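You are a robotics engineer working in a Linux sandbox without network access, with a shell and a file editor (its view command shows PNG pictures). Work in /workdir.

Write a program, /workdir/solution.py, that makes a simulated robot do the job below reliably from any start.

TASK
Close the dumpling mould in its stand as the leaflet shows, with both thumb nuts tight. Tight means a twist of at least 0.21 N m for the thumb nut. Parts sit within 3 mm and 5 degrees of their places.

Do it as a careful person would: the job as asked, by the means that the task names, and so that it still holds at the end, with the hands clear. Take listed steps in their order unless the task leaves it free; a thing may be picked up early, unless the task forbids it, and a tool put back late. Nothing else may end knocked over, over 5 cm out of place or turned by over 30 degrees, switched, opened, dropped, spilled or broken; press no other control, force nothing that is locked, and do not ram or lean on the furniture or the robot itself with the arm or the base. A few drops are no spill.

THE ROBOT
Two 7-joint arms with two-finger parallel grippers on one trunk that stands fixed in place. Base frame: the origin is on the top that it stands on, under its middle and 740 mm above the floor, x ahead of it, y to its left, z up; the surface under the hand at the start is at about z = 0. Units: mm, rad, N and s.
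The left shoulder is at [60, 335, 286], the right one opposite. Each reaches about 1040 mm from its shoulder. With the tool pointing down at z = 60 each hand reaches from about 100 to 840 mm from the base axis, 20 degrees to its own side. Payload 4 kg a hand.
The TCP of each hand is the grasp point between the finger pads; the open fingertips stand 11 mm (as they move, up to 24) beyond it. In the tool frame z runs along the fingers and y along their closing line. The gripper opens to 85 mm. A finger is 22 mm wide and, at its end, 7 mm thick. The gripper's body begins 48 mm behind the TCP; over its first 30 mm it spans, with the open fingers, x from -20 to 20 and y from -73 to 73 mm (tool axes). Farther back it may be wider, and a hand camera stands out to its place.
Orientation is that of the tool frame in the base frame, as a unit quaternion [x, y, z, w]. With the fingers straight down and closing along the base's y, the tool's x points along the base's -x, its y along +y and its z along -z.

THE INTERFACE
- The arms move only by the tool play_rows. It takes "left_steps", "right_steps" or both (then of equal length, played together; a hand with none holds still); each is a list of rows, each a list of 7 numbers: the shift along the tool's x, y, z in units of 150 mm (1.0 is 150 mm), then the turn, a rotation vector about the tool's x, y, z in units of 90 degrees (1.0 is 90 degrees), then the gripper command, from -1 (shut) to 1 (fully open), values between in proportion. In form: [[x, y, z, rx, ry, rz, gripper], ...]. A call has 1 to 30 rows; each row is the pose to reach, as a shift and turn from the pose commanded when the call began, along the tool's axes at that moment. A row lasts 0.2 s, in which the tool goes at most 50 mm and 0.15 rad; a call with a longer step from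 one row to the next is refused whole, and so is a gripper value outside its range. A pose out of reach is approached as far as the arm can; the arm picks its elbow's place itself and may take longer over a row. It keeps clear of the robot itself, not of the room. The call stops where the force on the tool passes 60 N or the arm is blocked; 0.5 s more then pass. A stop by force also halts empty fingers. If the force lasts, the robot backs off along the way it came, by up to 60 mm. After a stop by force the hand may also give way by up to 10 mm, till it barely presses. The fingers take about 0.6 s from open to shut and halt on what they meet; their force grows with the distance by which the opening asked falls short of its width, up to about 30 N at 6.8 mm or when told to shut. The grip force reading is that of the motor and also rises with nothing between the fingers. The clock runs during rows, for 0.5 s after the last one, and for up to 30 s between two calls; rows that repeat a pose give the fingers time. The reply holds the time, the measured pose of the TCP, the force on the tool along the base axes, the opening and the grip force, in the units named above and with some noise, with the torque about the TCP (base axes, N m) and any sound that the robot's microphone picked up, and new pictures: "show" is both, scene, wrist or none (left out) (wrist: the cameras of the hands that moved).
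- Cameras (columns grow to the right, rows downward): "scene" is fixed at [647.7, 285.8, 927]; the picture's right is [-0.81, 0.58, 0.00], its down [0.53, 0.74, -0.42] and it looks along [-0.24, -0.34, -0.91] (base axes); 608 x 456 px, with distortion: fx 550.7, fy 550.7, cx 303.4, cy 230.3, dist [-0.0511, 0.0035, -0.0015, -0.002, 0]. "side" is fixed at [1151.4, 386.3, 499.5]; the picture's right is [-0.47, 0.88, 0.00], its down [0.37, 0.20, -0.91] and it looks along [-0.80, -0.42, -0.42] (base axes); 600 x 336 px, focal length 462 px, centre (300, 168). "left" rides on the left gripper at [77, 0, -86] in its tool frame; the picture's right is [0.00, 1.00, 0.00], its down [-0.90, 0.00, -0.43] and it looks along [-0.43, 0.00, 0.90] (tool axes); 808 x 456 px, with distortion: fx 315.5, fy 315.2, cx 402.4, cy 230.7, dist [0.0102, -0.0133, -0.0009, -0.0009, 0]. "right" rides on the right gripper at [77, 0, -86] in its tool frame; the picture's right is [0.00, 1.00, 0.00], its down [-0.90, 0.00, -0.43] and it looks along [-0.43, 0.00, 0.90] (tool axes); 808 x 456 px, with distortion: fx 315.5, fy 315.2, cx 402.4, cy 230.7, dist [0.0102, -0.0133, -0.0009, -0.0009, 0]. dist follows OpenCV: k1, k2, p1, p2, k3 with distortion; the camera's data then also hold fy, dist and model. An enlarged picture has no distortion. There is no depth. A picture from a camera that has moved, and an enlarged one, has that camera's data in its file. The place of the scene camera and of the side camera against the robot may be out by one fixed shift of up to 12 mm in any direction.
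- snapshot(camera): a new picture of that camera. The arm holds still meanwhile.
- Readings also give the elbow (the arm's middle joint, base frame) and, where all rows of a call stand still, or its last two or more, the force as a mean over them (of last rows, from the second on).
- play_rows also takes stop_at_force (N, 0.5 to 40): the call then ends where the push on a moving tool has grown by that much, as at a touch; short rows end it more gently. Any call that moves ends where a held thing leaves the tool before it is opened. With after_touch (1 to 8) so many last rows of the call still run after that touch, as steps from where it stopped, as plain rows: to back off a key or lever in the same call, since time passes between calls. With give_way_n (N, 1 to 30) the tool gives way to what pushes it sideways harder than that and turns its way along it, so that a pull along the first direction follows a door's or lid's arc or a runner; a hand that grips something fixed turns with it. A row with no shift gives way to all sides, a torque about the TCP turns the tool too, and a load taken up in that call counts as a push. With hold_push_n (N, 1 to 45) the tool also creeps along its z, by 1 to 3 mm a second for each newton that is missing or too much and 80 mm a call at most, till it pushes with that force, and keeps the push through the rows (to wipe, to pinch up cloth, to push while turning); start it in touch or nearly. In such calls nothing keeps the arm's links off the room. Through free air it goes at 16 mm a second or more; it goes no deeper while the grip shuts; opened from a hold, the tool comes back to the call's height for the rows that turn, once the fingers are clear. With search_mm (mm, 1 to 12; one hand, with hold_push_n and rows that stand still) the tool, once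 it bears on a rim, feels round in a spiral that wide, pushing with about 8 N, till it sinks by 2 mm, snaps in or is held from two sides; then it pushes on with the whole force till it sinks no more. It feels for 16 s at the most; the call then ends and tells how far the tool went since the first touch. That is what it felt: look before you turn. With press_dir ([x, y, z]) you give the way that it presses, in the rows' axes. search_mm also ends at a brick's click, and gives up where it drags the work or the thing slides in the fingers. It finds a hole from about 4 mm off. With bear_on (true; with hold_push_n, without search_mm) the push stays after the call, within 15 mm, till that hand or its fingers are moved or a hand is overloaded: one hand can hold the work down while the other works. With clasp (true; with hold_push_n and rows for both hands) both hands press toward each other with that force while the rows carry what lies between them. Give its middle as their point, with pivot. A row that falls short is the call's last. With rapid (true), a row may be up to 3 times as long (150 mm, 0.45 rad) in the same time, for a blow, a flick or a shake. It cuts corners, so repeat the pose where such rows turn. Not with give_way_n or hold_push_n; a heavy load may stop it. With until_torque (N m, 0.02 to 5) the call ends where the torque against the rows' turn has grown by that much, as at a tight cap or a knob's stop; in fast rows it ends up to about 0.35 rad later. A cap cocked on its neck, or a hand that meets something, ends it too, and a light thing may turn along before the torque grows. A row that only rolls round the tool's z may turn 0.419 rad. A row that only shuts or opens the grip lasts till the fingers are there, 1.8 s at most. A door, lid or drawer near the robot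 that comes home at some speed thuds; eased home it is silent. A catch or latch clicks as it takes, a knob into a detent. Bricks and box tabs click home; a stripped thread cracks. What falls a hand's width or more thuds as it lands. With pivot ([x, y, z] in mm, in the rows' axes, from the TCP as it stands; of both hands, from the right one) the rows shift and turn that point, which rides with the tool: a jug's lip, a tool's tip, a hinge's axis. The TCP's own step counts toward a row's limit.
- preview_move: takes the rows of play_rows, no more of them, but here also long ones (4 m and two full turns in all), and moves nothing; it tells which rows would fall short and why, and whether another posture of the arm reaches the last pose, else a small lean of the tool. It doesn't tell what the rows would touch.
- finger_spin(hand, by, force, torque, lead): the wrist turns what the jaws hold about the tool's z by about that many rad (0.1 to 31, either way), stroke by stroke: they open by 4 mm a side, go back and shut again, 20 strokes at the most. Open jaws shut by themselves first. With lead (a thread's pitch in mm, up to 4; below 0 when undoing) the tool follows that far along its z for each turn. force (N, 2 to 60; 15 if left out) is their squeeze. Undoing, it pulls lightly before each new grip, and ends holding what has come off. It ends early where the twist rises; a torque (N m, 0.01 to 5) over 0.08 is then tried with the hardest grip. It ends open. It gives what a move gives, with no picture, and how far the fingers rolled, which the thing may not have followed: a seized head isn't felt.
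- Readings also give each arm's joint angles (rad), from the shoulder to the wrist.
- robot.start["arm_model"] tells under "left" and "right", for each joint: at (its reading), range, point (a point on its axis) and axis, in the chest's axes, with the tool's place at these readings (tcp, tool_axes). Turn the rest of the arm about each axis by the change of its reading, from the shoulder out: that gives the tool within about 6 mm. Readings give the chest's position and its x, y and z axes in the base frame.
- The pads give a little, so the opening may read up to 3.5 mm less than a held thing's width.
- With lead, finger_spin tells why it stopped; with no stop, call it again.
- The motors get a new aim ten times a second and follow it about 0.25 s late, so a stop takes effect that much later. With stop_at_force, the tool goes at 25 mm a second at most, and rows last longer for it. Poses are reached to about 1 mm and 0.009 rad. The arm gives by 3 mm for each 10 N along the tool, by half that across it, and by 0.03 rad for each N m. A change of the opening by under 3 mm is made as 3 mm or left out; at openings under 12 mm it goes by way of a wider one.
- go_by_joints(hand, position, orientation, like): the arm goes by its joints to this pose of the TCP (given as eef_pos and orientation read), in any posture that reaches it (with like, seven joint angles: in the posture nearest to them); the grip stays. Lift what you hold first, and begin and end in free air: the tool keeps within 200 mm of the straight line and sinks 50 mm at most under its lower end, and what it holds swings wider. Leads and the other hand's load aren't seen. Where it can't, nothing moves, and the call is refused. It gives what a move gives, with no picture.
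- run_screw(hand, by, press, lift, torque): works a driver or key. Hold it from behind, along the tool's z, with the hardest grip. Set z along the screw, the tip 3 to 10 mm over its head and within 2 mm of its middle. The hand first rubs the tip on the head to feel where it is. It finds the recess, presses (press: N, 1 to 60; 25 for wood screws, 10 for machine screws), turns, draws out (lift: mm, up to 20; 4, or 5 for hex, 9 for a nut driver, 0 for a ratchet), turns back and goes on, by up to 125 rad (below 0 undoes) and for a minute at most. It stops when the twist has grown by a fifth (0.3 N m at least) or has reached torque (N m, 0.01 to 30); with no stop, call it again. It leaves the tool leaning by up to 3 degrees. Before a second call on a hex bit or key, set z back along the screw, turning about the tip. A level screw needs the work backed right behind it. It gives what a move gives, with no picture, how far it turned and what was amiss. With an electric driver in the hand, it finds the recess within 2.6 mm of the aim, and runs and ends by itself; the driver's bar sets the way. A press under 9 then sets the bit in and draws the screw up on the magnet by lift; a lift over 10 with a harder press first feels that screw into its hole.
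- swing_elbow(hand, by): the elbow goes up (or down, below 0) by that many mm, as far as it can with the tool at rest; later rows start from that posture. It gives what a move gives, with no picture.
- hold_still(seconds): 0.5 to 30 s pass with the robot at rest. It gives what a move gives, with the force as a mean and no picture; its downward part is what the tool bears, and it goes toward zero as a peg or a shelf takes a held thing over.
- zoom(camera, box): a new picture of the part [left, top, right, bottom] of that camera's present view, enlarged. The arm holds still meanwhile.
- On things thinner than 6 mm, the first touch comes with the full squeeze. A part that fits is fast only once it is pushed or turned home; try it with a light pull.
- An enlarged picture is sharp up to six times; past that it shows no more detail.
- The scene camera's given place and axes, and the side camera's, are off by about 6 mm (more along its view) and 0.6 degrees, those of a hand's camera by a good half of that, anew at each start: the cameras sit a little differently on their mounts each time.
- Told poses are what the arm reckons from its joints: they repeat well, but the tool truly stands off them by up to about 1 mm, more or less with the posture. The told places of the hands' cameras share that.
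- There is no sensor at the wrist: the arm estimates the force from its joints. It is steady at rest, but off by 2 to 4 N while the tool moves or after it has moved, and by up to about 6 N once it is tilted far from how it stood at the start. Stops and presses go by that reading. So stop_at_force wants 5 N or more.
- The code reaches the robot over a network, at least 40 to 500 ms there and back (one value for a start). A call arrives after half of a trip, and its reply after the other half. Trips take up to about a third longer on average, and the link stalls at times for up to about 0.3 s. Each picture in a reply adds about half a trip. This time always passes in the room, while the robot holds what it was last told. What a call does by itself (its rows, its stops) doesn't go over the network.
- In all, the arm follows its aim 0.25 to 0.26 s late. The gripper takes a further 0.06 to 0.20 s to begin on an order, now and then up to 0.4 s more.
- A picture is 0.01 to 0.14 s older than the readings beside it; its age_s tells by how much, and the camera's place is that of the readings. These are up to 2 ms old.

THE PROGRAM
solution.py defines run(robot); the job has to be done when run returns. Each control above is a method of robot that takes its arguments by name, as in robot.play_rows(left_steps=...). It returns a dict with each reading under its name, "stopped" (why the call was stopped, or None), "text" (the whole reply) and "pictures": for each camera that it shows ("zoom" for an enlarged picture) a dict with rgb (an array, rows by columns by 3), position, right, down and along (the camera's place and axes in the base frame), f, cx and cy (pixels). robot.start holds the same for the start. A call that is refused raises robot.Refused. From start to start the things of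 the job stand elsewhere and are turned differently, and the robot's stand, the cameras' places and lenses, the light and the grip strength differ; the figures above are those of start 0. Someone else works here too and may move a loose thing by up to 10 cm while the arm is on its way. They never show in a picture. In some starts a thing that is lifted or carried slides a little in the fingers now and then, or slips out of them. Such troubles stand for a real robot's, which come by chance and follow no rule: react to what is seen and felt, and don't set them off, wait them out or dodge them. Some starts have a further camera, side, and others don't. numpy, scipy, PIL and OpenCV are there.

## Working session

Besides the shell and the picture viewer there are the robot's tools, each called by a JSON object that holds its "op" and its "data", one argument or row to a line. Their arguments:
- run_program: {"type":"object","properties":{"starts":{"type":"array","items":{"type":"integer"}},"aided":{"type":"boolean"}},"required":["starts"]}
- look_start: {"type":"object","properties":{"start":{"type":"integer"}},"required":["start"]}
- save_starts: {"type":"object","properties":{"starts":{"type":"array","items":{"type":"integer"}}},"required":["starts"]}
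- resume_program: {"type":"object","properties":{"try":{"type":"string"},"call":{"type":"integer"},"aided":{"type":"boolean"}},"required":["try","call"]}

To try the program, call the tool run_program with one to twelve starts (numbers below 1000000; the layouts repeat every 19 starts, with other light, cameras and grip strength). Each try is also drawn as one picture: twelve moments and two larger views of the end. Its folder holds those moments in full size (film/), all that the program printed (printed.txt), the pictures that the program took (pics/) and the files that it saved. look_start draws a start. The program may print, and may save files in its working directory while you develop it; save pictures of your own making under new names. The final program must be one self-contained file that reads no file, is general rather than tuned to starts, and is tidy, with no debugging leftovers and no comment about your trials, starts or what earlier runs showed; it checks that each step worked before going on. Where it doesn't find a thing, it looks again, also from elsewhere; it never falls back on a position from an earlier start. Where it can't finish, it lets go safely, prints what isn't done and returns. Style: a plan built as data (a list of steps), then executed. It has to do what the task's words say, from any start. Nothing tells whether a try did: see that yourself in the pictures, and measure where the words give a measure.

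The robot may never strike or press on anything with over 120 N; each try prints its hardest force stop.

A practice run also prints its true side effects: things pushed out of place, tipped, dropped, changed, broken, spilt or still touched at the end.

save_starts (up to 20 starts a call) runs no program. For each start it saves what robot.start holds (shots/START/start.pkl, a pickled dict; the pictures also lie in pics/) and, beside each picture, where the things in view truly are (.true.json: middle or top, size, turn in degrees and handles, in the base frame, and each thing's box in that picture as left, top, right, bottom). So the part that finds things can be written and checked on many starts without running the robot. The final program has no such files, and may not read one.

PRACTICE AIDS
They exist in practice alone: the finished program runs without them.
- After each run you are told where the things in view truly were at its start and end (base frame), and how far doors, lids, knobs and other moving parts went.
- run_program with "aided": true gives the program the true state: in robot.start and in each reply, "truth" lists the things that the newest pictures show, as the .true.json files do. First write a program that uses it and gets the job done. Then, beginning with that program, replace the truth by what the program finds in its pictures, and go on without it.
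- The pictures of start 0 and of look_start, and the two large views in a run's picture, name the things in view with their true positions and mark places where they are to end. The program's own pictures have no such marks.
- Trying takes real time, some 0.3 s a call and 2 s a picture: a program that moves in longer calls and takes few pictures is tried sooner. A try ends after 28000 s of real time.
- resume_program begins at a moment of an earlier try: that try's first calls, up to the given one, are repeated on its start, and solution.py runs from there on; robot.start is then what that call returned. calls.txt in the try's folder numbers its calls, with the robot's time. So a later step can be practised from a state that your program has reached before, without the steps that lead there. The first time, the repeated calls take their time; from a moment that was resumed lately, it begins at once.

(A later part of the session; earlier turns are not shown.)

```bash
cd /workdir/dev; cat src/3_vision.py
```

```text
# ---------------------------------------------------------------- seeing

Fit = namedtuple("Fit", "frame quality count matches")


class View:
    """One picture, its camera, and the bodies known to block its sight."""

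    def __init__(self, picture, mount=None, blockers=()):
        self.picture, self.mount, self.blockers = picture, mount, list(blockers)
        self.rgb = np.asarray(picture["rgb"], np.float32)
        u, _, v = np.linalg.svd(np.array([picture[k] for k in ("right", "down", "along")], float).T)
        self.told = pose(*picture["position"])
        self.told[:3, :3] = u @ v
        self.camera = self.told if mount is None else self.told @ twist(mount)

    @property
    def eye(self):
        return self.camera[:3, 3]

    def project(self, points, camera=None):
        """Pixels of points; those that the lens can't see land far outside."""
        local = apply(inv(self.camera if camera is None else camera), points)
        x, y = (local[..., k] / np.maximum(local[..., 2], 1e-3) for k in (0, 1))
        lens = self.picture
        k1, k2, p1, p2, k3 = lens.get("dist", (0, 0, 0, 0, 0))
        r = np.minimum(x * x + y * y, 2.6)
        swell = 1 + r * (k1 + r * (k2 + r * k3))
        u = x * swell + 2 * p1 * x * y + p2 * (r + 2 * x * x)
        v = y * swell + 2 * p2 * x * y + p1 * (r + 2 * y * y)
        pixels = np.stack([lens["f"] * u + lens["cx"], lens.get("fy", lens["f"]) * v + lens["cy"]], -1)
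        return np.where((r < 2.6)[..., None], pixels, -1e4)

    @cached_property
    def shade(self):
        return cv2.GaussianBlur(16 * np.sqrt(self.rgb), (0, 0), 0.7)

    @cached_property
    def colours(self):
        """For each colour a map from 0 to 1, judged against the table's own tan."""
        level = np.log(cv2.GaussianBlur(self.rgb, (0, 0), 0.8) + 8)
        red, blue, bright = level[..., 0] - level[..., 1], level[..., 2] - level[..., 1], level[..., 1]
        tan = (red > -0.03) & (red < 0.3) & (blue < -0.13) & (blue > -0.45)
        if tan.mean() > 0.02:
            red, blue, bright = (m - np.median(m[tan]) for m in (red, blue, bright))

        def ramp(value, none, full):
            return np.clip((value - none) / (full - none), 0, 1)

        grey = ramp(blue, 0.06, 0.13) * ramp(blue, 0.6, 0.45) * ramp(red, 0.25, 0.1)
        brass = ramp(blue, -0.15, -0.4)
        glare = ramp(bright, 0.3, 0.45) * cv2.dilate(brass, np.ones((41, 41)))
        return {"table": ramp(np.abs(blue), 0.15, 0.08) * ramp(np.abs(red), 0.25, 0.15),
                "dark": grey * ramp(bright, -0.2, -0.45),
                "light": np.maximum(grey * ramp(bright, -0.65, -0.4), ramp(bright, 0.35, 0.5) * (1 - brass)),
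                "pink": ramp(red, 0.15, 0.55) * ramp(blue, 0.05, 0.25),
                "blue": ramp(blue, 0.35, 0.6) * ramp(red, -0.1, -0.27),
                "brass": np.maximum(brass, glare)}

    def mask(self, bodies):
        """1 where none of the bodies covers the picture, else 0."""
        clear = np.ones(self.rgb.shape[:2], np.float32)
        for frame, solids in bodies:
            for solid in solids:
                pixels = self.project(apply(frame, solid.grid(max(solid.half) / 3)))
                pixels = pixels[pixels[:, 0] > -9e3]
                if len(pixels) > 2:
                    cv2.fillConvexPoly(clear, cv2.convexHull(pixels.round().astype(np.int32)), 0)
        return clear

    def read(self, image, points):
        """The image's values where the points appear, 0 outside it."""
        return sample(image, self.project(points))

    def sees(self, points, bodies=()):
        pixels = self.project(points)
        seen = ((pixels > 3) & (pixels < np.array(self.rgb.shape[1::-1]) - 4)).all(1)
        for frame, solids in [*self.blockers, *bodies]:
            eye, local = apply(inv(frame), self.eye), apply(inv(frame), points)
            for solid in solids:
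                seen &= ~solid.hides(eye, local)
        return seen

    def share(self, colour, points):
        """How much of the colour shows at the points in sight; None if few are."""
        seen = self.sees(points)
        if seen.mean() < 0.4:
            return None
        return float(self.read(self.colours[colour], points[seen][None]).mean())


def sample(image, pixels):
    return cv2.remap(image, pixels.astype(np.float32), None, cv2.INTER_LINEAR)


def search(shape, views, around, radius, cell, known=(), count=1):
    """The likeliest places (score, pose) of a thing standing on the table."""
    span = max(norm(np.array(points)[:, :2], axis=1).max() for _, _, points in shape.probes)
    size, pad = 2 * math.ceil(radius / cell) + 1, math.ceil(span / cell) + 1
    axis = (np.arange(size + 2 * pad) - size // 2 - pad) * cell
    xs, ys = np.meshgrid(around[0] + axis, around[1] + axis, indexing="ij")
    masks = [view.mask([*view.blockers, *known]) for view in views]
    layers = {}
    for colour, z in {(colour, p[2]) for colour, _, points in shape.probes for p in points}:
        points = np.stack([xs, ys, np.full(xs.shape, z)], -1)
        total, weight = 0.02 * 0.4, 0.02
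        for view, mask in zip(views, masks):
            both = view.read(np.dstack([view.colours[colour] * mask, mask]), points)
            total, weight = total + both[..., 0], weight + both[..., 1]
        layers[colour, z] = cv2.GaussianBlur(total / weight, (0, 0), 0.8)

    best, best_yaw = np.zeros((size, size)), np.zeros((size, size))
    turns = max(1, math.ceil(shape.period / min(10 * DEG, 1.5 * cell / span)))
    for yaw in np.arange(turns) * shape.period / turns:
        score = 1.0
        for colour, weight, points in shape.probes:
            cells = np.round(apply(pose(yaw=yaw), points)[:, :2] / cell).astype(int) + pad
            total = sum(layers[colour, p[2]][i:i + size, j:j + size] for p, (i, j) in zip(points, cells))
            score = score * (total / len(points)) ** weight
        best_yaw[score > best] = yaw
        best = np.maximum(best, score)

    xs, ys, places = xs[pad:-pad, pad:-pad], ys[pad:-pad, pad:-pad], []
    for _ in range(count):
        at = np.unravel_index(best.argmax(), best.shape)
        places.append((float(best[at]), pose(xs[at], ys[at], 0, best_yaw[at])))
        best[np.hypot(xs - xs[at], ys - ys[at]) < 0.9 * span] = 0
    return places


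def find_edges(image, pixels, normals, reach, signed):
    """Offsets along the normals to the edges nearby, and how strong these are."""
    steps = np.arange(-reach - 1.5, reach + 1.51, 0.5)
    lanes = pixels[:, None] + normals[:, None] * steps[:, None]
    side = (normals[:, ::-1] * (1, -1))[:, None]
    profile = sum(sample(image, lanes + k * side) for k in (-1, 0, 1)) / 3
    change = profile[:, :-2] - profile[:, 2:]
    change, steps = (np.maximum(change, 0) if signed else norm(change, axis=2)), steps[1:-1]
    before, here, after = change[:, :-2], change[:, 1:-1], change[:, 2:]
    merit = here * (here >= before) * (here >= after) * np.exp(-(steps[1:-1] / reach) ** 2)
    at = np.arange(len(pixels)), merit.argmax(1)
    bend = np.minimum(before[at] - 2 * here[at] + after[at], -1e-6)
    offsets = steps[1:-1][at[1]] + 0.25 * np.clip((before[at] - after[at]) / bend, -1, 1)
    return offsets, here[at] * (merit[at] > 0)


def fit(shape, view, guess, spread, known=(), reach=4.0):
    """Move a thing's edges onto the picture's; spread is the doubt about the guess."""
    spread, state = np.array(spread, float), np.zeros(6)
    schedule = [reach]
    while schedule[-1] > 0.5:
        schedule.append(schedule[-1] * 0.7)
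    for reach in schedule + schedule[-1:]:
        frame = guess @ twist(state)
        edges = shape.edges(apply(inv(frame), view.eye))
        others = [] if shape.colour else [body(shape, frame)]
        edges = edges[view.sees(apply(frame, edges[:, :3]), [*known, *others])]
        if len(edges) < 15:
            return Fit(frame, 0.0, 0, None)
        points = edges[:, :3]
        pixels = view.project(apply(frame, points))
        along = view.project(apply(frame, points + 0.1 * edges[:, 3:])) - pixels
        normals = along[:, ::-1] * (-1, 1) / np.maximum(norm(along, axis=1), 1e-9)[:, None]
        scale = view.picture["f"] / norm(frame[:3, 3] - view.eye)
        by_colour = shape.colour is not None and reach > 0.9
        image = 100 * view.colours[shape.colour] if by_colour else view.shade
        offsets, strength = find_edges(image, pixels, normals, max(1.5, reach * scale), by_colour)
        trust = np.clip((strength - 1.5) / 5, 0, 1)
        slopes = np.stack([((view.project(apply(guess @ twist(state + nudge), points)) - pixels) * normals).sum(1)
                           for nudge in 1e-4 * np.eye(6)], 1) / 1e-4
        step, tolerance = np.zeros(6), max(0.4, 0.3 * reach * scale)
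        for width in (3, 2, 1, 1, 1):
            weights = trust / (1 + ((offsets - slopes @ step) / (width * tolerance)) ** 2) ** 2 / (1 + tolerance) ** 2
            step = np.linalg.solve(slopes.T @ (slopes * weights[:, None]) + np.diag(spread ** -2),
                                   slopes.T @ (weights * offsets) - state / spread ** 2)
        state += step
    good = (np.abs(offsets - slopes @ step) < 0.8) & (strength > 3)
    matches = points[good], (pixels + normals * offsets[:, None])[good], normals[good]
    return Fit(guess @ twist(state), float(good.mean()), int(good.sum()), matches)


def calibrate(sightings):
    """The camera's error on its mount, from (view, fit) pairs of the standing stand."""
    first = sightings[0][1].frame
    spread = np.r_[[4.0] * 3, [0.4 * DEG] * 3, 20, 20, 0.4, 0.1, [0.25] * 3 * len(sightings)]

    def stand(x):
        return pose(*(x[6:9] + (*first[:2, 3], 0)), yaw_of(first) + x[9])

    def errors(x):
        parts = [x / spread]
        for (view, found), shift in zip(sightings, x[10:].reshape(-1, 3)):
            points, pixels, normals = found.matches
            seen = view.project(apply(stand(x), points) + shift, view.told @ twist(x[:6]))
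            parts.append(((seen - pixels) * normals).sum(1))
        return np.concatenate(parts)

    result = least_squares(errors, np.zeros(len(spread)), x_scale=spread)
    return result.x[:6], stand(result.x), float(np.sqrt(np.mean(result.fun ** 2)))


def marks_agree(view, stand):
    """Positive if the stand's marks show where this pose has them, negative if turned round."""
    total = 0.0
    for sign, frame in ((1, stand), (-1, stand @ HALF_TURN)):
        for colour, (x, y) in MARKS.items():
            total += sign * (view.share(colour, apply(frame, ring(x, y - 1, FLOOR, 4.5, 8))) or 0)
    return total


def facing(view, shape, frame):
    """A half's pose turned the right way round, or None if this view can't tell.

    Only from behind does the camera look through the mouth of the cavity.
    """
    if apply(inv(frame), view.eye)[0] > 0:
        frame = frame @ HALF_TURN
    x, y, z = apply(inv(frame), view.eye) - (9, 0, 52)
    mouth = view.share(shape.colour, apply(frame, [(i, j, 52) for i in (8, 10) for j in (-5, 0, 5)]))
    cheeks = view.share(shape.colour, apply(frame, [(i, j, 52) for i in (-2, 4) for j in (-17.5, 17.5)]))
    if -x < max(0.27 * z, 0.8 * abs(y)) or mouth is None or cheeks is None or cheeks < 0.55:
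        return None
    if mouth < 0.3 * cheeks:
        return frame
    return frame @ HALF_TURN if mouth > 0.7 * cheeks else None
```

```bash
cd /workdir/dev; cat src/4_arms.py
```

```text
# ---------------------------------------------------------------- the arms

ROW_UNITS = np.array([150.0] * 3 + [math.pi / 2] * 3)
CRUISE = 145.0

Load = namedtuple("Load", "shape hold width")


def heading(tool):
    return yaw_of(tool @ DOWN)


def raised(tool, height=CRUISE):
    return pose(z=max(0.0, height - tool[2, 3])) @ tool


def blend(a, b, step=40.0, spin=None):
    """Tool poses a row apart from a to b, turning by spin about the vertical."""
    if spin is None:
        spin = wrap(heading(b) - heading(a))
    shift, lean = b[:3, 3] - a[:3, 3], untwist(inv(pose(yaw=spin) @ a) @ b)[3:]
    count = math.ceil(max(1, norm(shift) / step, (abs(spin) + norm(lean)) / 0.14))
    poses = []
    for share in np.arange(1, count + 1) / count:
        poses.append(pose(yaw=share * spin) @ a @ turn(*(share * lean)))
        poses[-1][:3, 3] = a[:3, 3] + share * shift
    return poses


class Chain:
    """An arm's joints, to tell beforehand how it would stand at a pose."""

    def __init__(self, start, hand):
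        model, chest = start["arm_model"][hand], pose(*start["chest position"])
        chest[:3, :3] = np.array(start["chest axes"]).T
        self.home, self.limits = np.array(model["at"]), np.array(model["range"])
        self.points, self.axes = apply(chest, model["point"]), np.array(model["axis"]) @ chest[:3, :3].T
        self.axes /= norm(self.axes, axis=1)[:, None]
        tool = pose(*model["tcp"])
        tool[:3, :3] = np.array(model["tool_axes"]).T
        self.tool, self.shoulder = chest @ tool, self.points[1]
        self.winding = round(-self.axes[6] @ self.tool[:3, 2])  # last joint's turn per turn of the heading

    def forward(self, joints):
        """The tool's pose, and each joint's place and axis."""
        turns = Rotation.from_rotvec(self.axes * (joints - self.home)[:, None]).as_matrix()
        frame, points, axes = np.eye(4), [], []
        for point, axis, rotation in zip(self.points, self.axes, turns):
            points.append(frame[:3, :3] @ point + frame[:3, 3])
            axes.append(frame[:3, :3] @ axis)
            step = pose(*(point - rotation @ point))
            step[:3, :3] = rotation
            frame = frame @ step
        return frame @ self.tool, np.array(points), np.array(axes)

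    def solve(self, joints, target):
        """Joint angles near the given ones, the last one unlimited; None if out of reach."""
        low, high = self.limits[:6].T + np.array([[0.05, 0.05, 0.05, 0.33, 0.05, 0.05], [-0.05] * 6])
        joints = joints.copy()
        for _ in range(60):
            tool, points, axes = self.forward(joints)
            error = np.r_[target[:3, 3] - tool[:3, 3], 300 * untwist(target @ inv(tool))[3:]]
            if norm(error) < 0.5:
                return joints
            slopes = np.vstack([np.cross(axes, tool[:3, 3] - points).T, 300 * axes.T]) * (1, 1, 0.4, 1, 1, 1, 3)
            error *= min(1, 120 / norm(error))
            joints += slopes.T @ np.linalg.solve(slopes @ slopes.T + 100 * np.eye(6), error) * (1, 1, 0.4, 1, 1, 1, 3)
            joints[:6] = np.clip(joints[:6], low, high)
        return None

    def limbs(self, joints):
        """Points along the upper arm and the forearm."""
        shoulder, elbow, wrist = self.forward(joints)[1][[1, 3, 5]]
        return np.vstack([np.linspace(shoulder, elbow, 10), np.linspace(elbow, wrist, 10)])


class Arm:
    """One arm with its gripper and its camera."""

    def __init__(self, robot, hand):
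        self.robot, self.hand, self.chain = robot, hand, Chain(robot.start, hand)
        self.note(robot.start)
        self.aim, self.opening, self.mount, self.load = self.tool, self.gap, None, None

    def note(self, reply):
        self.tool = pose(*reply[f"{self.hand}_eef_pos"])
        self.tool[:3, :3] = Rotation.from_quat(reply[f"{self.hand}_orientation"]).as_matrix()
        self.joints = np.array(reply[f"{self.hand}_joint angles"])
        self.gap = reply[f"{self.hand}_finger_gap"]
        return reply["stopped"] if "stopped" in reply else None

    def play(self, poses, **guards):
        """Pass through poses that are a row apart; returns why it stopped, if it did."""
        command = min(1.0, self.opening / 42.5 - 1)
        for first in range(0, len(poses), 21):
            batch = poses[first:first + 21]
            rows = [[*(untwist(inv(self.aim) @ frame) / ROW_UNITS).tolist(), command] for frame in batch]
            stopped = self.note(self.robot.play_rows(**{f"{self.hand}_steps": rows + rows[-1:]}, **guards))
            error = untwist(inv(batch[-1]) @ self.tool)
            if not stopped and (norm(error[:3]) > 12 or norm(error[3:]) > 0.12):
                stopped = "it fell short of its goal"
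            self.aim = self.tool if stopped else batch[-1]
            if self.load and self.gap < self.load.width - 6:
                name, self.load = self.load.shape.name, None
                raise Trouble(f"the {name} slipped out of the fingers")
            if stopped:
                return stopped
        return None

    def follow(self, poses):
        """Move through free air, and keep the reckoned aim in step with the readings."""
        stopped = self.play(poses)
        if stopped:
            raise Trouble(f"the {self.hand} arm was stopped: {stopped}")
        error = untwist(inv(self.aim) @ self.tool)
        shift, angle = norm(error[:3]), norm(error[3:])
        self.aim = self.aim @ twist(error * np.repeat([1 if shift > 1.6 else 0.35, 1 if angle > 0.015 else 0.35], 3))
        return shift

    def glide(self, target, step=40.0):
        """Go straight to a pose in free air."""
        for _ in range(3):
            if self.follow(blend(self.aim, target, step)) < 1.0:
                break

    def feel(self, target, step=2.0):
        """Creep to a pose; False if something is in the way."""
        stopped = self.play(blend(self.aim, target, step), stop_at_force=9)
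        return not stopped and norm(self.tool[:3, 3] - target[:3, 3]) < 3.0

    def grip(self, opening):
        self.opening = opening
        rows = [[0.0] * 6 + [min(1.0, opening / 42.5 - 1)]]
        self.note(self.robot.play_rows(**{f"{self.hand}_steps": rows}))

    def look(self):
        picture = self.robot.snapshot(camera=self.hand)["pictures"][self.hand]
        return View(picture, self.mount, [Body(self.tool, gripper(self.gap))])

    def strain(self, tool):
        """How near the wrist's stop the arm would stand at a pose; None if out of reach."""
        joints = self.chain.solve(self.joints, raised(tool))
        if joints is not None:
            joints = self.chain.solve(joints, tool)
        return None if joints is None else max(0.0, abs(wrap(joints[6])) - 2.3)


@lru_cache(maxsize=None)
def hand_points(opening):
    return np.vstack([solid.grid(7) for solid in gripper(opening)] + [solid.grid(16) for solid in WRIST])


def clearance(points, bodies):
    """The least distance from the points to the bodies."""
    least = math.inf
    for frame, solids in bodies:
        local = apply(inv(frame), points)
        least = min(least, *(solid.distance(local).min() for solid in solids))
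    return least


def room(tool, opening, bodies, load=None):
    """The least distance from a hand, and what it holds, to the bodies."""
    points = [hand_points(round(opening))]
    if load:
        points += [apply(load.hold, solid.grid(7)) for solid in load.shape.solids]
    return clearance(apply(tool, np.vstack(points)), bodies)


def routes(start, goal, spin):
    """Ways between two poses by the cruising height, the shortest first."""
    a, b = raised(start), raised(goal)
    yield blend(start, a) + blend(a, b, spin=spin) + blend(b, goal)
    vias = list(itertools.product((280, 400, 520), (-300, -150, 0, 150, 300), (CRUISE, 250, 380)))
    vias += [(*a[:2, 3], b[2, 3]), (*b[:2, 3], a[2, 3]), (*a[:2, 3], 380), (*b[:2, 3], 380)]
    for via in sorted(vias, key=lambda via: norm(via - a[:3, 3]) + norm(via - b[:3, 3])):
        before, after = (pose(*(via - end[:3, 3])) @ end for end in (a, b))
        yield (blend(start, a) + blend(a, before) + blend(before, after, spin=spin)
               + blend(after, b) + blend(b, goal))


def plan_route(arm, goal, bodies):
    """Poses that take the arm to the goal clear of the bodies, or None."""
    def stances(poses):
        joints, found = arm.joints, []
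        for tool in poses[2::3] + poses[-1:]:
            joints = arm.chain.solve(joints, tool)
            if joints is None or clearance(arm.chain.limbs(joints), bodies) < 62:
                return None
            found.append(joints)
        return found

    def clear(poses):
        level = [tool for tool in poses if apart(tool, arm.aim) > 1 or tool[2, 3] > CRUISE - 1]
        return all(room(tool, opening, bodies, arm.load) > min(5, leeway) for tool in level)

    opening = arm.gap if arm.load else arm.opening
    leeway = min(room(tool, opening, bodies, arm.load) for tool in (raised(arm.aim), goal)) - 1
    spin = wrap(heading(goal) - heading(arm.aim))
    for number, poses in enumerate(routes(arm.aim, goal, spin)):
        found = clear(poses) and stances(poses)
        if found and abs(found[-1][6]) > math.pi:
            unwound = spin - arm.chain.winding * math.copysign(2 * math.pi, found[-1][6])
            poses = next(itertools.islice(routes(arm.aim, goal, unwound), number, None))
            found = clear(poses) and stances(poses)
        if found:
            return [tool for tool, last in zip(poses, [arm.aim] + poses) if norm(tool - last) > 1e-6] or [goal]
    return None
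```

```bash
cd /workdir/dev; cat src/5_cell.py src/6_plan.py
```

```text
# ---------------------------------------------------------------- the work cell

# seat: (x, z, yaw) in the stand's frame; path: the (x, z) stations that lead there.
Part = namedtuple("Part", "name shape seat path")
Grasp = namedtuple("Grasp", "tool width margin cost plumb")

TABLE = Body(np.eye(4), [Solid((-2000, 2000), (-2000, 2000), (-100, 0))])
WORK_AREA, WORK_RADIUS = (520, 40), 520
ON_TABLE = (6, 6, 0.3, 0.002, 0.002, 0.2)
NUDGES = [(0, 0), (0, 0), (0.7, 0), (0, 0.8), (0, -0.8), (-0.7, 0), (1.2, 0.6), (1.2, -0.6),
          (0, 1.5), (0, -1.5), (-1.2, 0.6), (-1.2, -0.6)]


def seat_of(part):
    x, z, yaw = part.seat
    return pose(x, 0, z, yaw)


def turns_of(shape):
    """The turns about its own axis that leave a part as good as it was."""
    count = {PLATE.name: 2, NUT.name: 12}.get(shape.name, 1)
    return [pose(yaw=k * 2 * math.pi / count) for k in range(count)]


def grasps(shape):
    """The ways to hold an upright part, the best first."""
    yaws = np.arange(12) * 30 * DEG
    if shape is PLATE:
        holds = [(pose(0, 0, 33, yaw), 42, 0.8 * abs(math.cos(yaw)), True) for yaw in yaws]
    elif shape is NUT:
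        holds = [(pose(0, 0, 30, yaw), 30, 0, True) for yaw in yaws]
    else:
        holds = [(pose(0, 0, 40, yaw), 52, 0, True) for yaw in yaws[::6]]
        holds += [(pose(0, y, 40, yaw), 27, 1.5, False) for y in (-14, 14) for yaw in yaws[3::6]]
    found = [Grasp(frame @ DOWN @ turn(y=lean * DEG), width, margin, cost + abs(lean) / 20 + (margin < 18),
                   square and lean == 0)
             for frame, width, cost, square in holds
             for lean in (0, 12, -12, 24, -24, 36, -36, 48, -48) for margin in (18, 9)]
    return sorted(found, key=lambda grasp: grasp.cost)


class Cell:
    """The two arms, and what is known about the things on the table."""

    def __init__(self, robot, parts):
        self.robot, self.parts = robot, parts
        self.arms = [Arm(robot, hand) for hand in ("left", "right")]
        self.active = None
        self.leaflet = self.stand = None
        self.loose, self.seated, self.tight = [], [], []

    # ------------------------------------------------------------ what is where

    def fixtures(self):
        """The leaflet, the stand and what is in it."""
        bodies = [] if self.leaflet is None else [body(LEAFLET, self.leaflet)]
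        if self.stand is not None:
            bodies.append(body(STAND, self.stand))
            bodies += [body(part.shape, self.stand @ seat_of(part)) for part in self.seated]
        return bodies

    def obstacles(self, but=None):
        return self.fixtures() + [body(shape, frame) for shape, frame in self.loose if frame is not but]

    def missing(self, shape):
        """How many things of this shape belong on the table just now."""
        held = [arm.load for arm in self.arms if arm.load]
        return (sum(part.shape is shape for part in self.parts)
                - sum(thing.shape is shape for thing in self.seated + held))

    def spot(self, shape, views, known):
        """Rough places of a shape, from pictures taken far off."""
        count = 1 if shape is STAND else self.missing(shape)
        places = search(shape, views, WORK_AREA, WORK_RADIUS, 3 if shape is NUT else 5, known, count)
        return [frame for score, frame in places if score > (0.15 if shape.colour else 0.4)]

    def detect(self, shape, view, around, radius, known, count=1):
        """Exact places of a shape on the table, from a hand's picture."""
        found = []
        for score, guess in search(shape, [view], around, radius, 2.5, known, count + 1):
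            if score > 0.3:
                doubt = np.add(ON_TABLE, (0, 0, 4, 0.006, 0.006, 0)) if view.mount is None else ON_TABLE
                result = fit(shape, view, guess, doubt, known, reach=5)
                if result.quality > 0.6 and result.count > 30:
                    found.append(result)
        return found[:count]

    def refresh(self, view, around):
        """Bring the loose parts that this picture shows up to date; returns them."""
        seen = []
        for shape in (PINK, BLUE, PLATE, NUT):
            count = self.missing(shape)
            for result in self.detect(shape, view, around, 220, self.fixtures(), count) if count else ():
                stale = [frame for kind, frame in self.loose if kind is shape]
                if len(stale) >= count:
                    stale = [frame for frame in stale if not any(frame is new for _, new in seen)]
                    old = min(stale, key=lambda frame: apart(frame, result.frame))
                else:
                    old = next((frame for frame in stale if apart(frame, result.frame) < 28), None)
                self.forget(old)
                self.loose.append((shape, result.frame))
                seen.append(self.loose[-1])
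        return seen

    def forget(self, place):
        self.loose = [(shape, frame) for shape, frame in self.loose if frame is not place]

    def survey(self):
        """With both arms out of the way, find everything afresh."""
        for arm in self.arms:
            self.park(arm)
        scene = View(self.robot.snapshot(camera="scene")["pictures"]["scene"])
        known = [body(LEAFLET, self.leaflet)]
        stands = self.spot(STAND, [scene], known)
        if stands and (self.stand is None or apart(stands[0], self.stand) > 35):
            self.stand = stands[0]
        self.loose = [(shape, frame) for shape in (PINK, BLUE, PLATE, NUT) if self.missing(shape)
                      for frame in self.spot(shape, [scene], self.fixtures())]

    def find_leaflet(self):
        start = self.robot.start["pictures"]
        hands = [View(start[arm.hand], None, [Body(arm.tool, gripper(arm.gap))]) for arm in self.arms]
        score, rough = search(LEAFLET, [View(start["scene"]), *hands], (480, 0), WORK_RADIUS, 12)[0]
        self.leaflet = search(LEAFLET, hands, rough[:2, 3], 40, 4)[0][1]

    # ------------------------------------------------------------ getting about

    def travel(self, arm, goals, but=None):
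        """Take the arm to the first of these poses to which there is a clear way."""
        if self.active not in (None, arm):
            self.park(self.active)
        bodies = self.obstacles(but)
        for goal in goals:
            if arm.strain(goal) is not None and room(goal, arm.opening or arm.gap, bodies, arm.load) > 3:
                route = plan_route(arm, goal, bodies)
                if route:
                    self.active = arm
                    if arm.follow(route) > 1.0:
                        arm.glide(goal)
                    return
        raise Trouble(f"the {arm.hand} arm has no clear way to its goal")

    def park(self, arm):
        """Swing an arm out to its own side."""
        home = (300, math.copysign(520, arm.chain.shoulder[1]), 380)
        self.active = None
        if norm(arm.tool[:3, 3] - home) > 20:
            (x0, y0, _), (x1, y1, _) = np.array([arm.tool[:3, 3], home]) - arm.chain.shoulder
            yaw = heading(arm.aim) + math.atan2(y1, x1) - math.atan2(y0, x0)
            self.travel(arm, [pose(*home, yaw + k * 45 * DEG) @ DOWN for k in (0, 1, -1, 2, -2)])
            self.active = None

    def viewpoints(self, arm, place, yaws):
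        """Tool poses from which the camera looks down on a place, the handiest first."""
        out = place[:3, 3] - arm.chain.shoulder
        axis = np.array([out[1], -out[0], 0]) / norm(out[:2])
        for lean in np.array([0, 12, 24, 36]) * DEG:
            for yaw in sorted(yaws, key=lambda yaw: abs(wrap(yaw - heading(arm.aim)))):
                yield pose(*place[:2, 3]) @ turn(*(lean * axis)) @ pose(z=CRUISE / math.cos(lean), yaw=yaw) @ DOWN

    def nearest_arm(self, *places):
        """The arm that reaches all the places best; the one at work if that will do."""
        def awkwardness(arm):
            spans = [norm(place[:2, 3] - arm.chain.shoulder[:2]) for place in places]
            return (sum(max(0, span - 680) + 5 * max(0, 275 - span) + 0.01 * span for span in spans)
                    + 10 * (arm is not self.active))
        return min(self.arms, key=awkwardness)

    # ------------------------------------------------------------ the stand

    def sight_stand(self, view, known=()):
        """Bring the stand's pose up to date from a hand's picture."""
        known = [body(LEAFLET, self.leaflet), *known]
        contents = self.fixtures()[2:]
        doubt = np.add(ON_TABLE, (0, 0, 4, 0.006, 0.006, 0)) if view.mount is None else ON_TABLE
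        result = fit(STAND, view, self.stand, doubt, known + contents)
        if result.quality < 0.7:
            score, guess = search(STAND, [view], self.stand[:2, 3], 160, 2.5, known)[0]
            if abs(wrap(yaw_of(guess) - yaw_of(self.stand))) > math.pi / 2:
                guess = guess @ HALF_TURN
            for _ in range(2):
                contents = [body(part.shape, guess @ seat_of(part)) for part in self.seated]
                result = fit(STAND, view, guess, doubt, known + contents, reach=6)
                if marks_agree(view, result.frame) > -0.5:
                    break
                guess = result.frame @ HALF_TURN
        elif marks_agree(view, result.frame) < -0.5:
            result = fit(STAND, view, result.frame @ HALF_TURN, doubt, known + contents)
        if result.quality < 0.6 or result.count < 50:
            raise Trouble("the stand is not where it was")
        self.stand = pose(*result.frame[:2, 3], 0, yaw_of(result.frame))
        return result

    def calibrate(self, arm):
        """Learn how the arm's camera sits, from three views of the stand."""
        arm.opening, sightings = 85, []
        way = -arm.chain.winding * math.copysign(1, arm.joints[6])
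        yaw = heading(arm.aim)
        for _ in range(3):
            self.travel(arm, self.viewpoints(arm, self.stand, [yaw, yaw + 0.5, yaw - 0.5]))
            view = arm.look()
            sightings.append((view, self.sight_stand(view)))
            yaw = heading(arm.aim) + way * 80 * DEG
        mount, stand, misfit = calibrate(sightings)
        if misfit > 0.6:
            raise Trouble("the stand moved while the camera was being calibrated")
        arm.mount, self.stand = mount, stand

    # ------------------------------------------------------------ loose parts

    def inspect(self, shape, guess):
        """Look at a part's supposed place from above; its exact pose, or None."""
        arm = self.nearest_arm(guess, self.stand)
        if arm.mount is None:
            self.calibrate(arm)
        for _ in range(3):
            yaws = yaw_of(guess) + np.array([0, math.pi]) if shape.colour else heading(arm.aim) + np.arange(8) * 45 * DEG
            self.travel(arm, self.viewpoints(arm, guess, yaws))
            view = arm.look()
            seen = [frame for kind, frame in self.refresh(view, guess[:2, 3]) if kind is shape]
            if not seen:
                return None
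            frame = min(seen, key=lambda frame: apart(frame, guess))
            near, guess = apart(frame, guess) < 45, frame
            turned = facing(view, shape, frame) if shape.colour else frame
            if near and turned is not None:
                frame[:] = turned
                return frame
        return None

    def find(self, shape):
        """The exact pose of a loose part of this shape."""
        for again in (False, True):
            if again:
                self.survey()
            guesses = [frame for kind, frame in self.loose if kind is shape]
            for guess in sorted(guesses, key=lambda frame: apart(frame, self.stand)):
                frame = self.inspect(shape, guess)
                if frame is not None:
                    return frame
                self.forget(guess)
        raise Trouble(f"the {shape.name} can't be found")

    def pick_cost(self, arm, shape, frame, grasp):
        """What speaks against taking the part this way; None if it can't be done."""
        tool, opening = frame @ grasp.tool, grasp.width + grasp.margin
        gap = min(room(tool @ pose(z=-back), opening, self.obstacles(frame)) for back in (0, 20, 40))
        if gap < 2.5 or room(tool, opening, [TABLE, body(shape, frame)]) < 1:
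            return None
        strain = arm.strain(tool)
        return None if strain is None else grasp.cost + strain + max(0, 12 - gap) / 5 + 1.5 * (arm is not self.active)

    def seat_choice(self, arm, part, hold, width):
        """The best (cost, turn) for seating a part that is held like this; None if none."""
        choices = []
        for spin in turns_of(part.shape):
            tool = self.stand @ seat_of(part) @ spin @ inv(hold)
            gap = room(tool, width + 10, self.fixtures())
            strain = arm.strain(tool) if gap > 0.5 else None
            if strain is not None:
                choices.append((strain + max(0, 9 - gap) / 5, spin))
        return min(choices, key=lambda choice: choice[0], default=None)

    def choose_grasp(self, part, frame):
        """The best (arm, grasp, direct); unless direct, the part has to be moved first."""
        best, choice = math.inf, None
        for grasp in grasps(part.shape):
            if grasp.cost >= best:
                break
            for arm in self.arms:
                cost = self.pick_cost(arm, part.shape, frame, grasp)
                if cost is None or cost >= best:
                    continue
                seat = grasp.plumb and self.seat_choice(arm, part, inv(grasp.tool), grasp.width)
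                cost += seat[0] if seat else 6
                if cost < best:
                    best, choice = cost, (arm, grasp, bool(seat))
        if choice is None:
            raise Trouble(f"there is no way to take hold of the {part.name}")
        return choice

    def pick(self, arm, shape, frame, grasp):
        """Take a part up, making sure on the way that it is still there."""
        if arm.mount is None:
            self.calibrate(arm)
        arm.opening = grasp.width + grasp.margin
        self.travel(arm, [frame @ grasp.tool @ pose(z=-38)], but=frame)
        for back in (38, 0):
            if back == 0 and not arm.feel(frame @ grasp.tool, step=5):
                raise Trouble(f"the fingers met something beside the {shape.name}")
            result = fit(shape, arm.look(), frame, ON_TABLE, self.obstacles(frame))
            if result.quality < 0.5 or apart(result.frame, frame) > 4:
                raise Trouble(f"the {shape.name} has moved")
            if back:
                frame[:] = result.frame
                arm.glide(frame @ grasp.tool @ pose(z=-back))
        arm.grip(0)
        if abs(arm.gap - grasp.width) > 3.5:
            raise Trouble(f"the fingers missed the {shape.name}")
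        self.forget(frame)
        arm.load = Load(shape, inv(arm.tool) @ frame, grasp.width)
        arm.follow(blend(arm.aim, pose(z=25) @ arm.aim, 12))

    def sight_load(self, arm, view):
        """Bring up to date how the part lies in the fingers."""
        shape, hold, _ = arm.load
        axes = np.abs(hold[:3, :3].T)
        doubt = np.r_[axes @ (4, 2, 4), axes @ (0.01, 0.1, 0.03)]
        slips = itertools.product((0, -12, 12, -25, 25), (0, 5, 10, -5), (0, -6, 6))
        best = None
        for pitch, z, x in sorted(slips, key=lambda slip: norm(np.divide(slip, (2, 1, 1)))):
            guess = arm.tool @ pose(x, 0, z + 12) @ turn(y=pitch * DEG) @ pose(z=-12) @ hold
            result = fit(shape, view, guess, doubt, self.fixtures())
            if best is None or result.quality > best.quality:
                best = result
            if best.quality > 0.75:
                break
        if best.quality < 0.5:
            raise Trouble(f"it is unclear how the {shape.name} lies in the fingers")
        arm.load = arm.load._replace(hold=inv(arm.tool) @ best.frame)
        return body(shape, best.frame)

    def let_go(self, arm):
        arm.load = None
        arm.grip(min(85, arm.gap + 10))
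        arm.follow(blend(arm.aim, arm.aim @ pose(z=-40), 20))

    def free_places(self, arm):
        """Poses on the open table for the held part, where both arms can work on it."""
        shape, hold, width = arm.load
        now, bodies = arm.aim @ hold, self.obstacles()
        points = np.vstack([solid.grid(14) for solid in shape.solids])
        places = [pose(x, y, 0, yaw_of(now) + k * 45 * DEG)
                  for x in range(240, 570, 30) for y in range(-240, 250, 30) for k in range(8)]

        def cost(place):
            spans = [norm(place[:2, 3] - other.chain.shoulder[:2]) for other in self.arms]
            return (apart(place, now) + 60 * abs(wrap(yaw_of(place) - yaw_of(now)))
                    + sum(3 * max(0, span - 640) + 3 * max(0, 320 - span) for span in spans))

        for margin in (45, 20):
            for place in sorted(places, key=cost):
                if (clearance(apply(place, points), bodies) > margin
                        and room(place @ inv(hold), width + 10, bodies) > 10
                        and arm.strain(place @ inv(hold)) is not None):
                    yield place

    def put_down(self, arm):
        """Stand the held part on a free place of the table."""
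        self.travel(arm, (pose(z=30) @ place @ inv(arm.load.hold) for place in self.free_places(arm)))
        now = arm.aim @ arm.load.hold
        place = pose(*now[:2, 3], 0, yaw_of(now))
        self.sight_load(arm, arm.look())
        arm.glide(pose(z=8) @ place @ inv(arm.load.hold))
        arm.feel(pose(z=-1.5) @ place @ inv(arm.load.hold))
        self.loose.append((arm.load.shape, place))
        self.let_go(arm)

    def fetch(self, part):
        """Get the part into a hand that can seat it."""
        for _ in range(3):
            frame = self.find(part.shape)
            arm, grasp, direct = self.choose_grasp(part, frame)
            self.pick(arm, part.shape, frame, grasp)
            if direct:
                return arm
            self.put_down(arm)
        raise Trouble(f"the {part.name} can't be brought within reach")

    # ------------------------------------------------------------ assembling

    def stations(self, arm, part, spin, nudge=(0, 0)):
        """The tool's poses along a part's way into its seat."""
        return [self.stand @ pose(x + nudge[0], nudge[1], z, part.seat[2]) @ spin @ inv(arm.load.hold)
                for x, z in part.path]

    def sight_both(self, arm):
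        view = arm.look()
        self.sight_stand(view, [self.sight_load(arm, view)])

    def bring(self, arm, part):
        """Hover with the part over its seat; returns the turn with which it will go in."""
        for _ in range(3):
            choice = self.seat_choice(arm, part, arm.load.hold, arm.load.width)
            if choice is None:
                raise Trouble(f"the {part.name} can't be seated as it is held")
            hover = raised(self.stations(arm, part, choice[1])[0])
            if apart(hover, arm.aim) > 25 or abs(wrap(heading(hover) - heading(arm.aim))) > 0.5:
                self.travel(arm, [hover])
            else:
                arm.glide(hover)
            self.sight_both(arm)
            if apart(self.stations(arm, part, choice[1])[0], hover) < 4:
                return choice[1]
        raise Trouble(f"the {part.name} won't stay over its seat")

    def insert(self, arm, part, spin):
        """Lead the part along its path, and try a little aside where it is blocked."""
        reached, last = 0, len(part.path) - 1
        for nudge in NUDGES:
            arm.glide(self.stations(arm, part, spin, nudge)[reached], step=15)
            self.sight_both(arm)
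            stations = self.stations(arm, part, spin, nudge)
            arm.glide(stations[reached])
            while reached < last and arm.feel(stations[reached + 1]):
                reached += 1
            if reached == last:
                self.sight_load(arm, arm.look())
                if (arm.tool @ arm.load.hold)[2, 3] < part.path[-1][1] + 3.2:
                    return
                reached -= 1
        raise Trouble(f"the {part.name} won't go into its seat")

    def is_seated(self, view, part):
        """Whether the picture shows the part in its seat."""
        seat = self.stand @ seat_of(part)
        others = [body(other.shape, self.stand @ seat_of(other)) for other in self.seated if other is not part]
        result = fit(part.shape, view, seat, (1.5, 1.5, 3, 0.02, 0.02, 0.03), others + self.fixtures()[:2], reach=3)
        error = untwist(inv(seat) @ result.frame)
        return result.quality > 0.5 and norm(error[:3]) < 3 and norm(error[3:]) < 4 * DEG

    def place(self, part):
        """Put a half or the plate into its seat."""
        arm = self.fetch(part)
        self.insert(arm, part, self.bring(arm, part))
        self.let_go(arm)
        self.seated.append(part)
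        arm.glide(raised(arm.aim))
        view = arm.look()
        self.sight_stand(view)
        if not self.is_seated(view, part):
            self.seated.remove(part)
            raise Trouble(f"the {part.name} does not sit right")

    def recover(self):
        """After trouble: empty the hands safely and lift them."""
        for arm in self.arms:
            if arm.load:
                arm.follow(blend(arm.aim, raised(arm.aim), 15))
                self.put_down(arm)
            elif arm.tool[2, 3] < CRUISE - 5:
                arm.grip(max(arm.opening, min(85, arm.gap + 10)))
                arm.glide(raised(arm.aim), 20)


# ---------------------------------------------------------------- the plan

PINK_HALF = Part("pink half", PINK, (-13.3, FLOOR, 0),
                 [(-11, RIM + 6), (-11, RIM - 5), (-11, FLOOR + 2), (-13.7, FLOOR + 2), (-13.7, FLOOR - 1)])
BLUE_HALF = Part("blue half", BLUE, (13, FLOOR, math.pi),
                 [(14.3, SHOULDER + 6), (14.3, SHOULDER - 7), (14.3, RIM + 6), (13, RIM + 3),
                  (13, RIM - 5), (13, FLOOR - 1)])
FUNNEL_PLATE = Part("funnel plate", PLATE, (0, SHOULDER, 0),
                    [(0, STUD_TOP + 5), (0, STUD_TOP - 6), (0, SHOULDER - 1)])
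NUTS = [Part(f"thumb nut by the {colour} half", NUT, (x, SHOULDER + PLATE_THICKNESS, 0),
             [(x, STUD_TOP + 5), (x, STUD_TOP - 4.2)])
        for colour, x in (("pink", -STUD_X), ("blue", STUD_X))]
```

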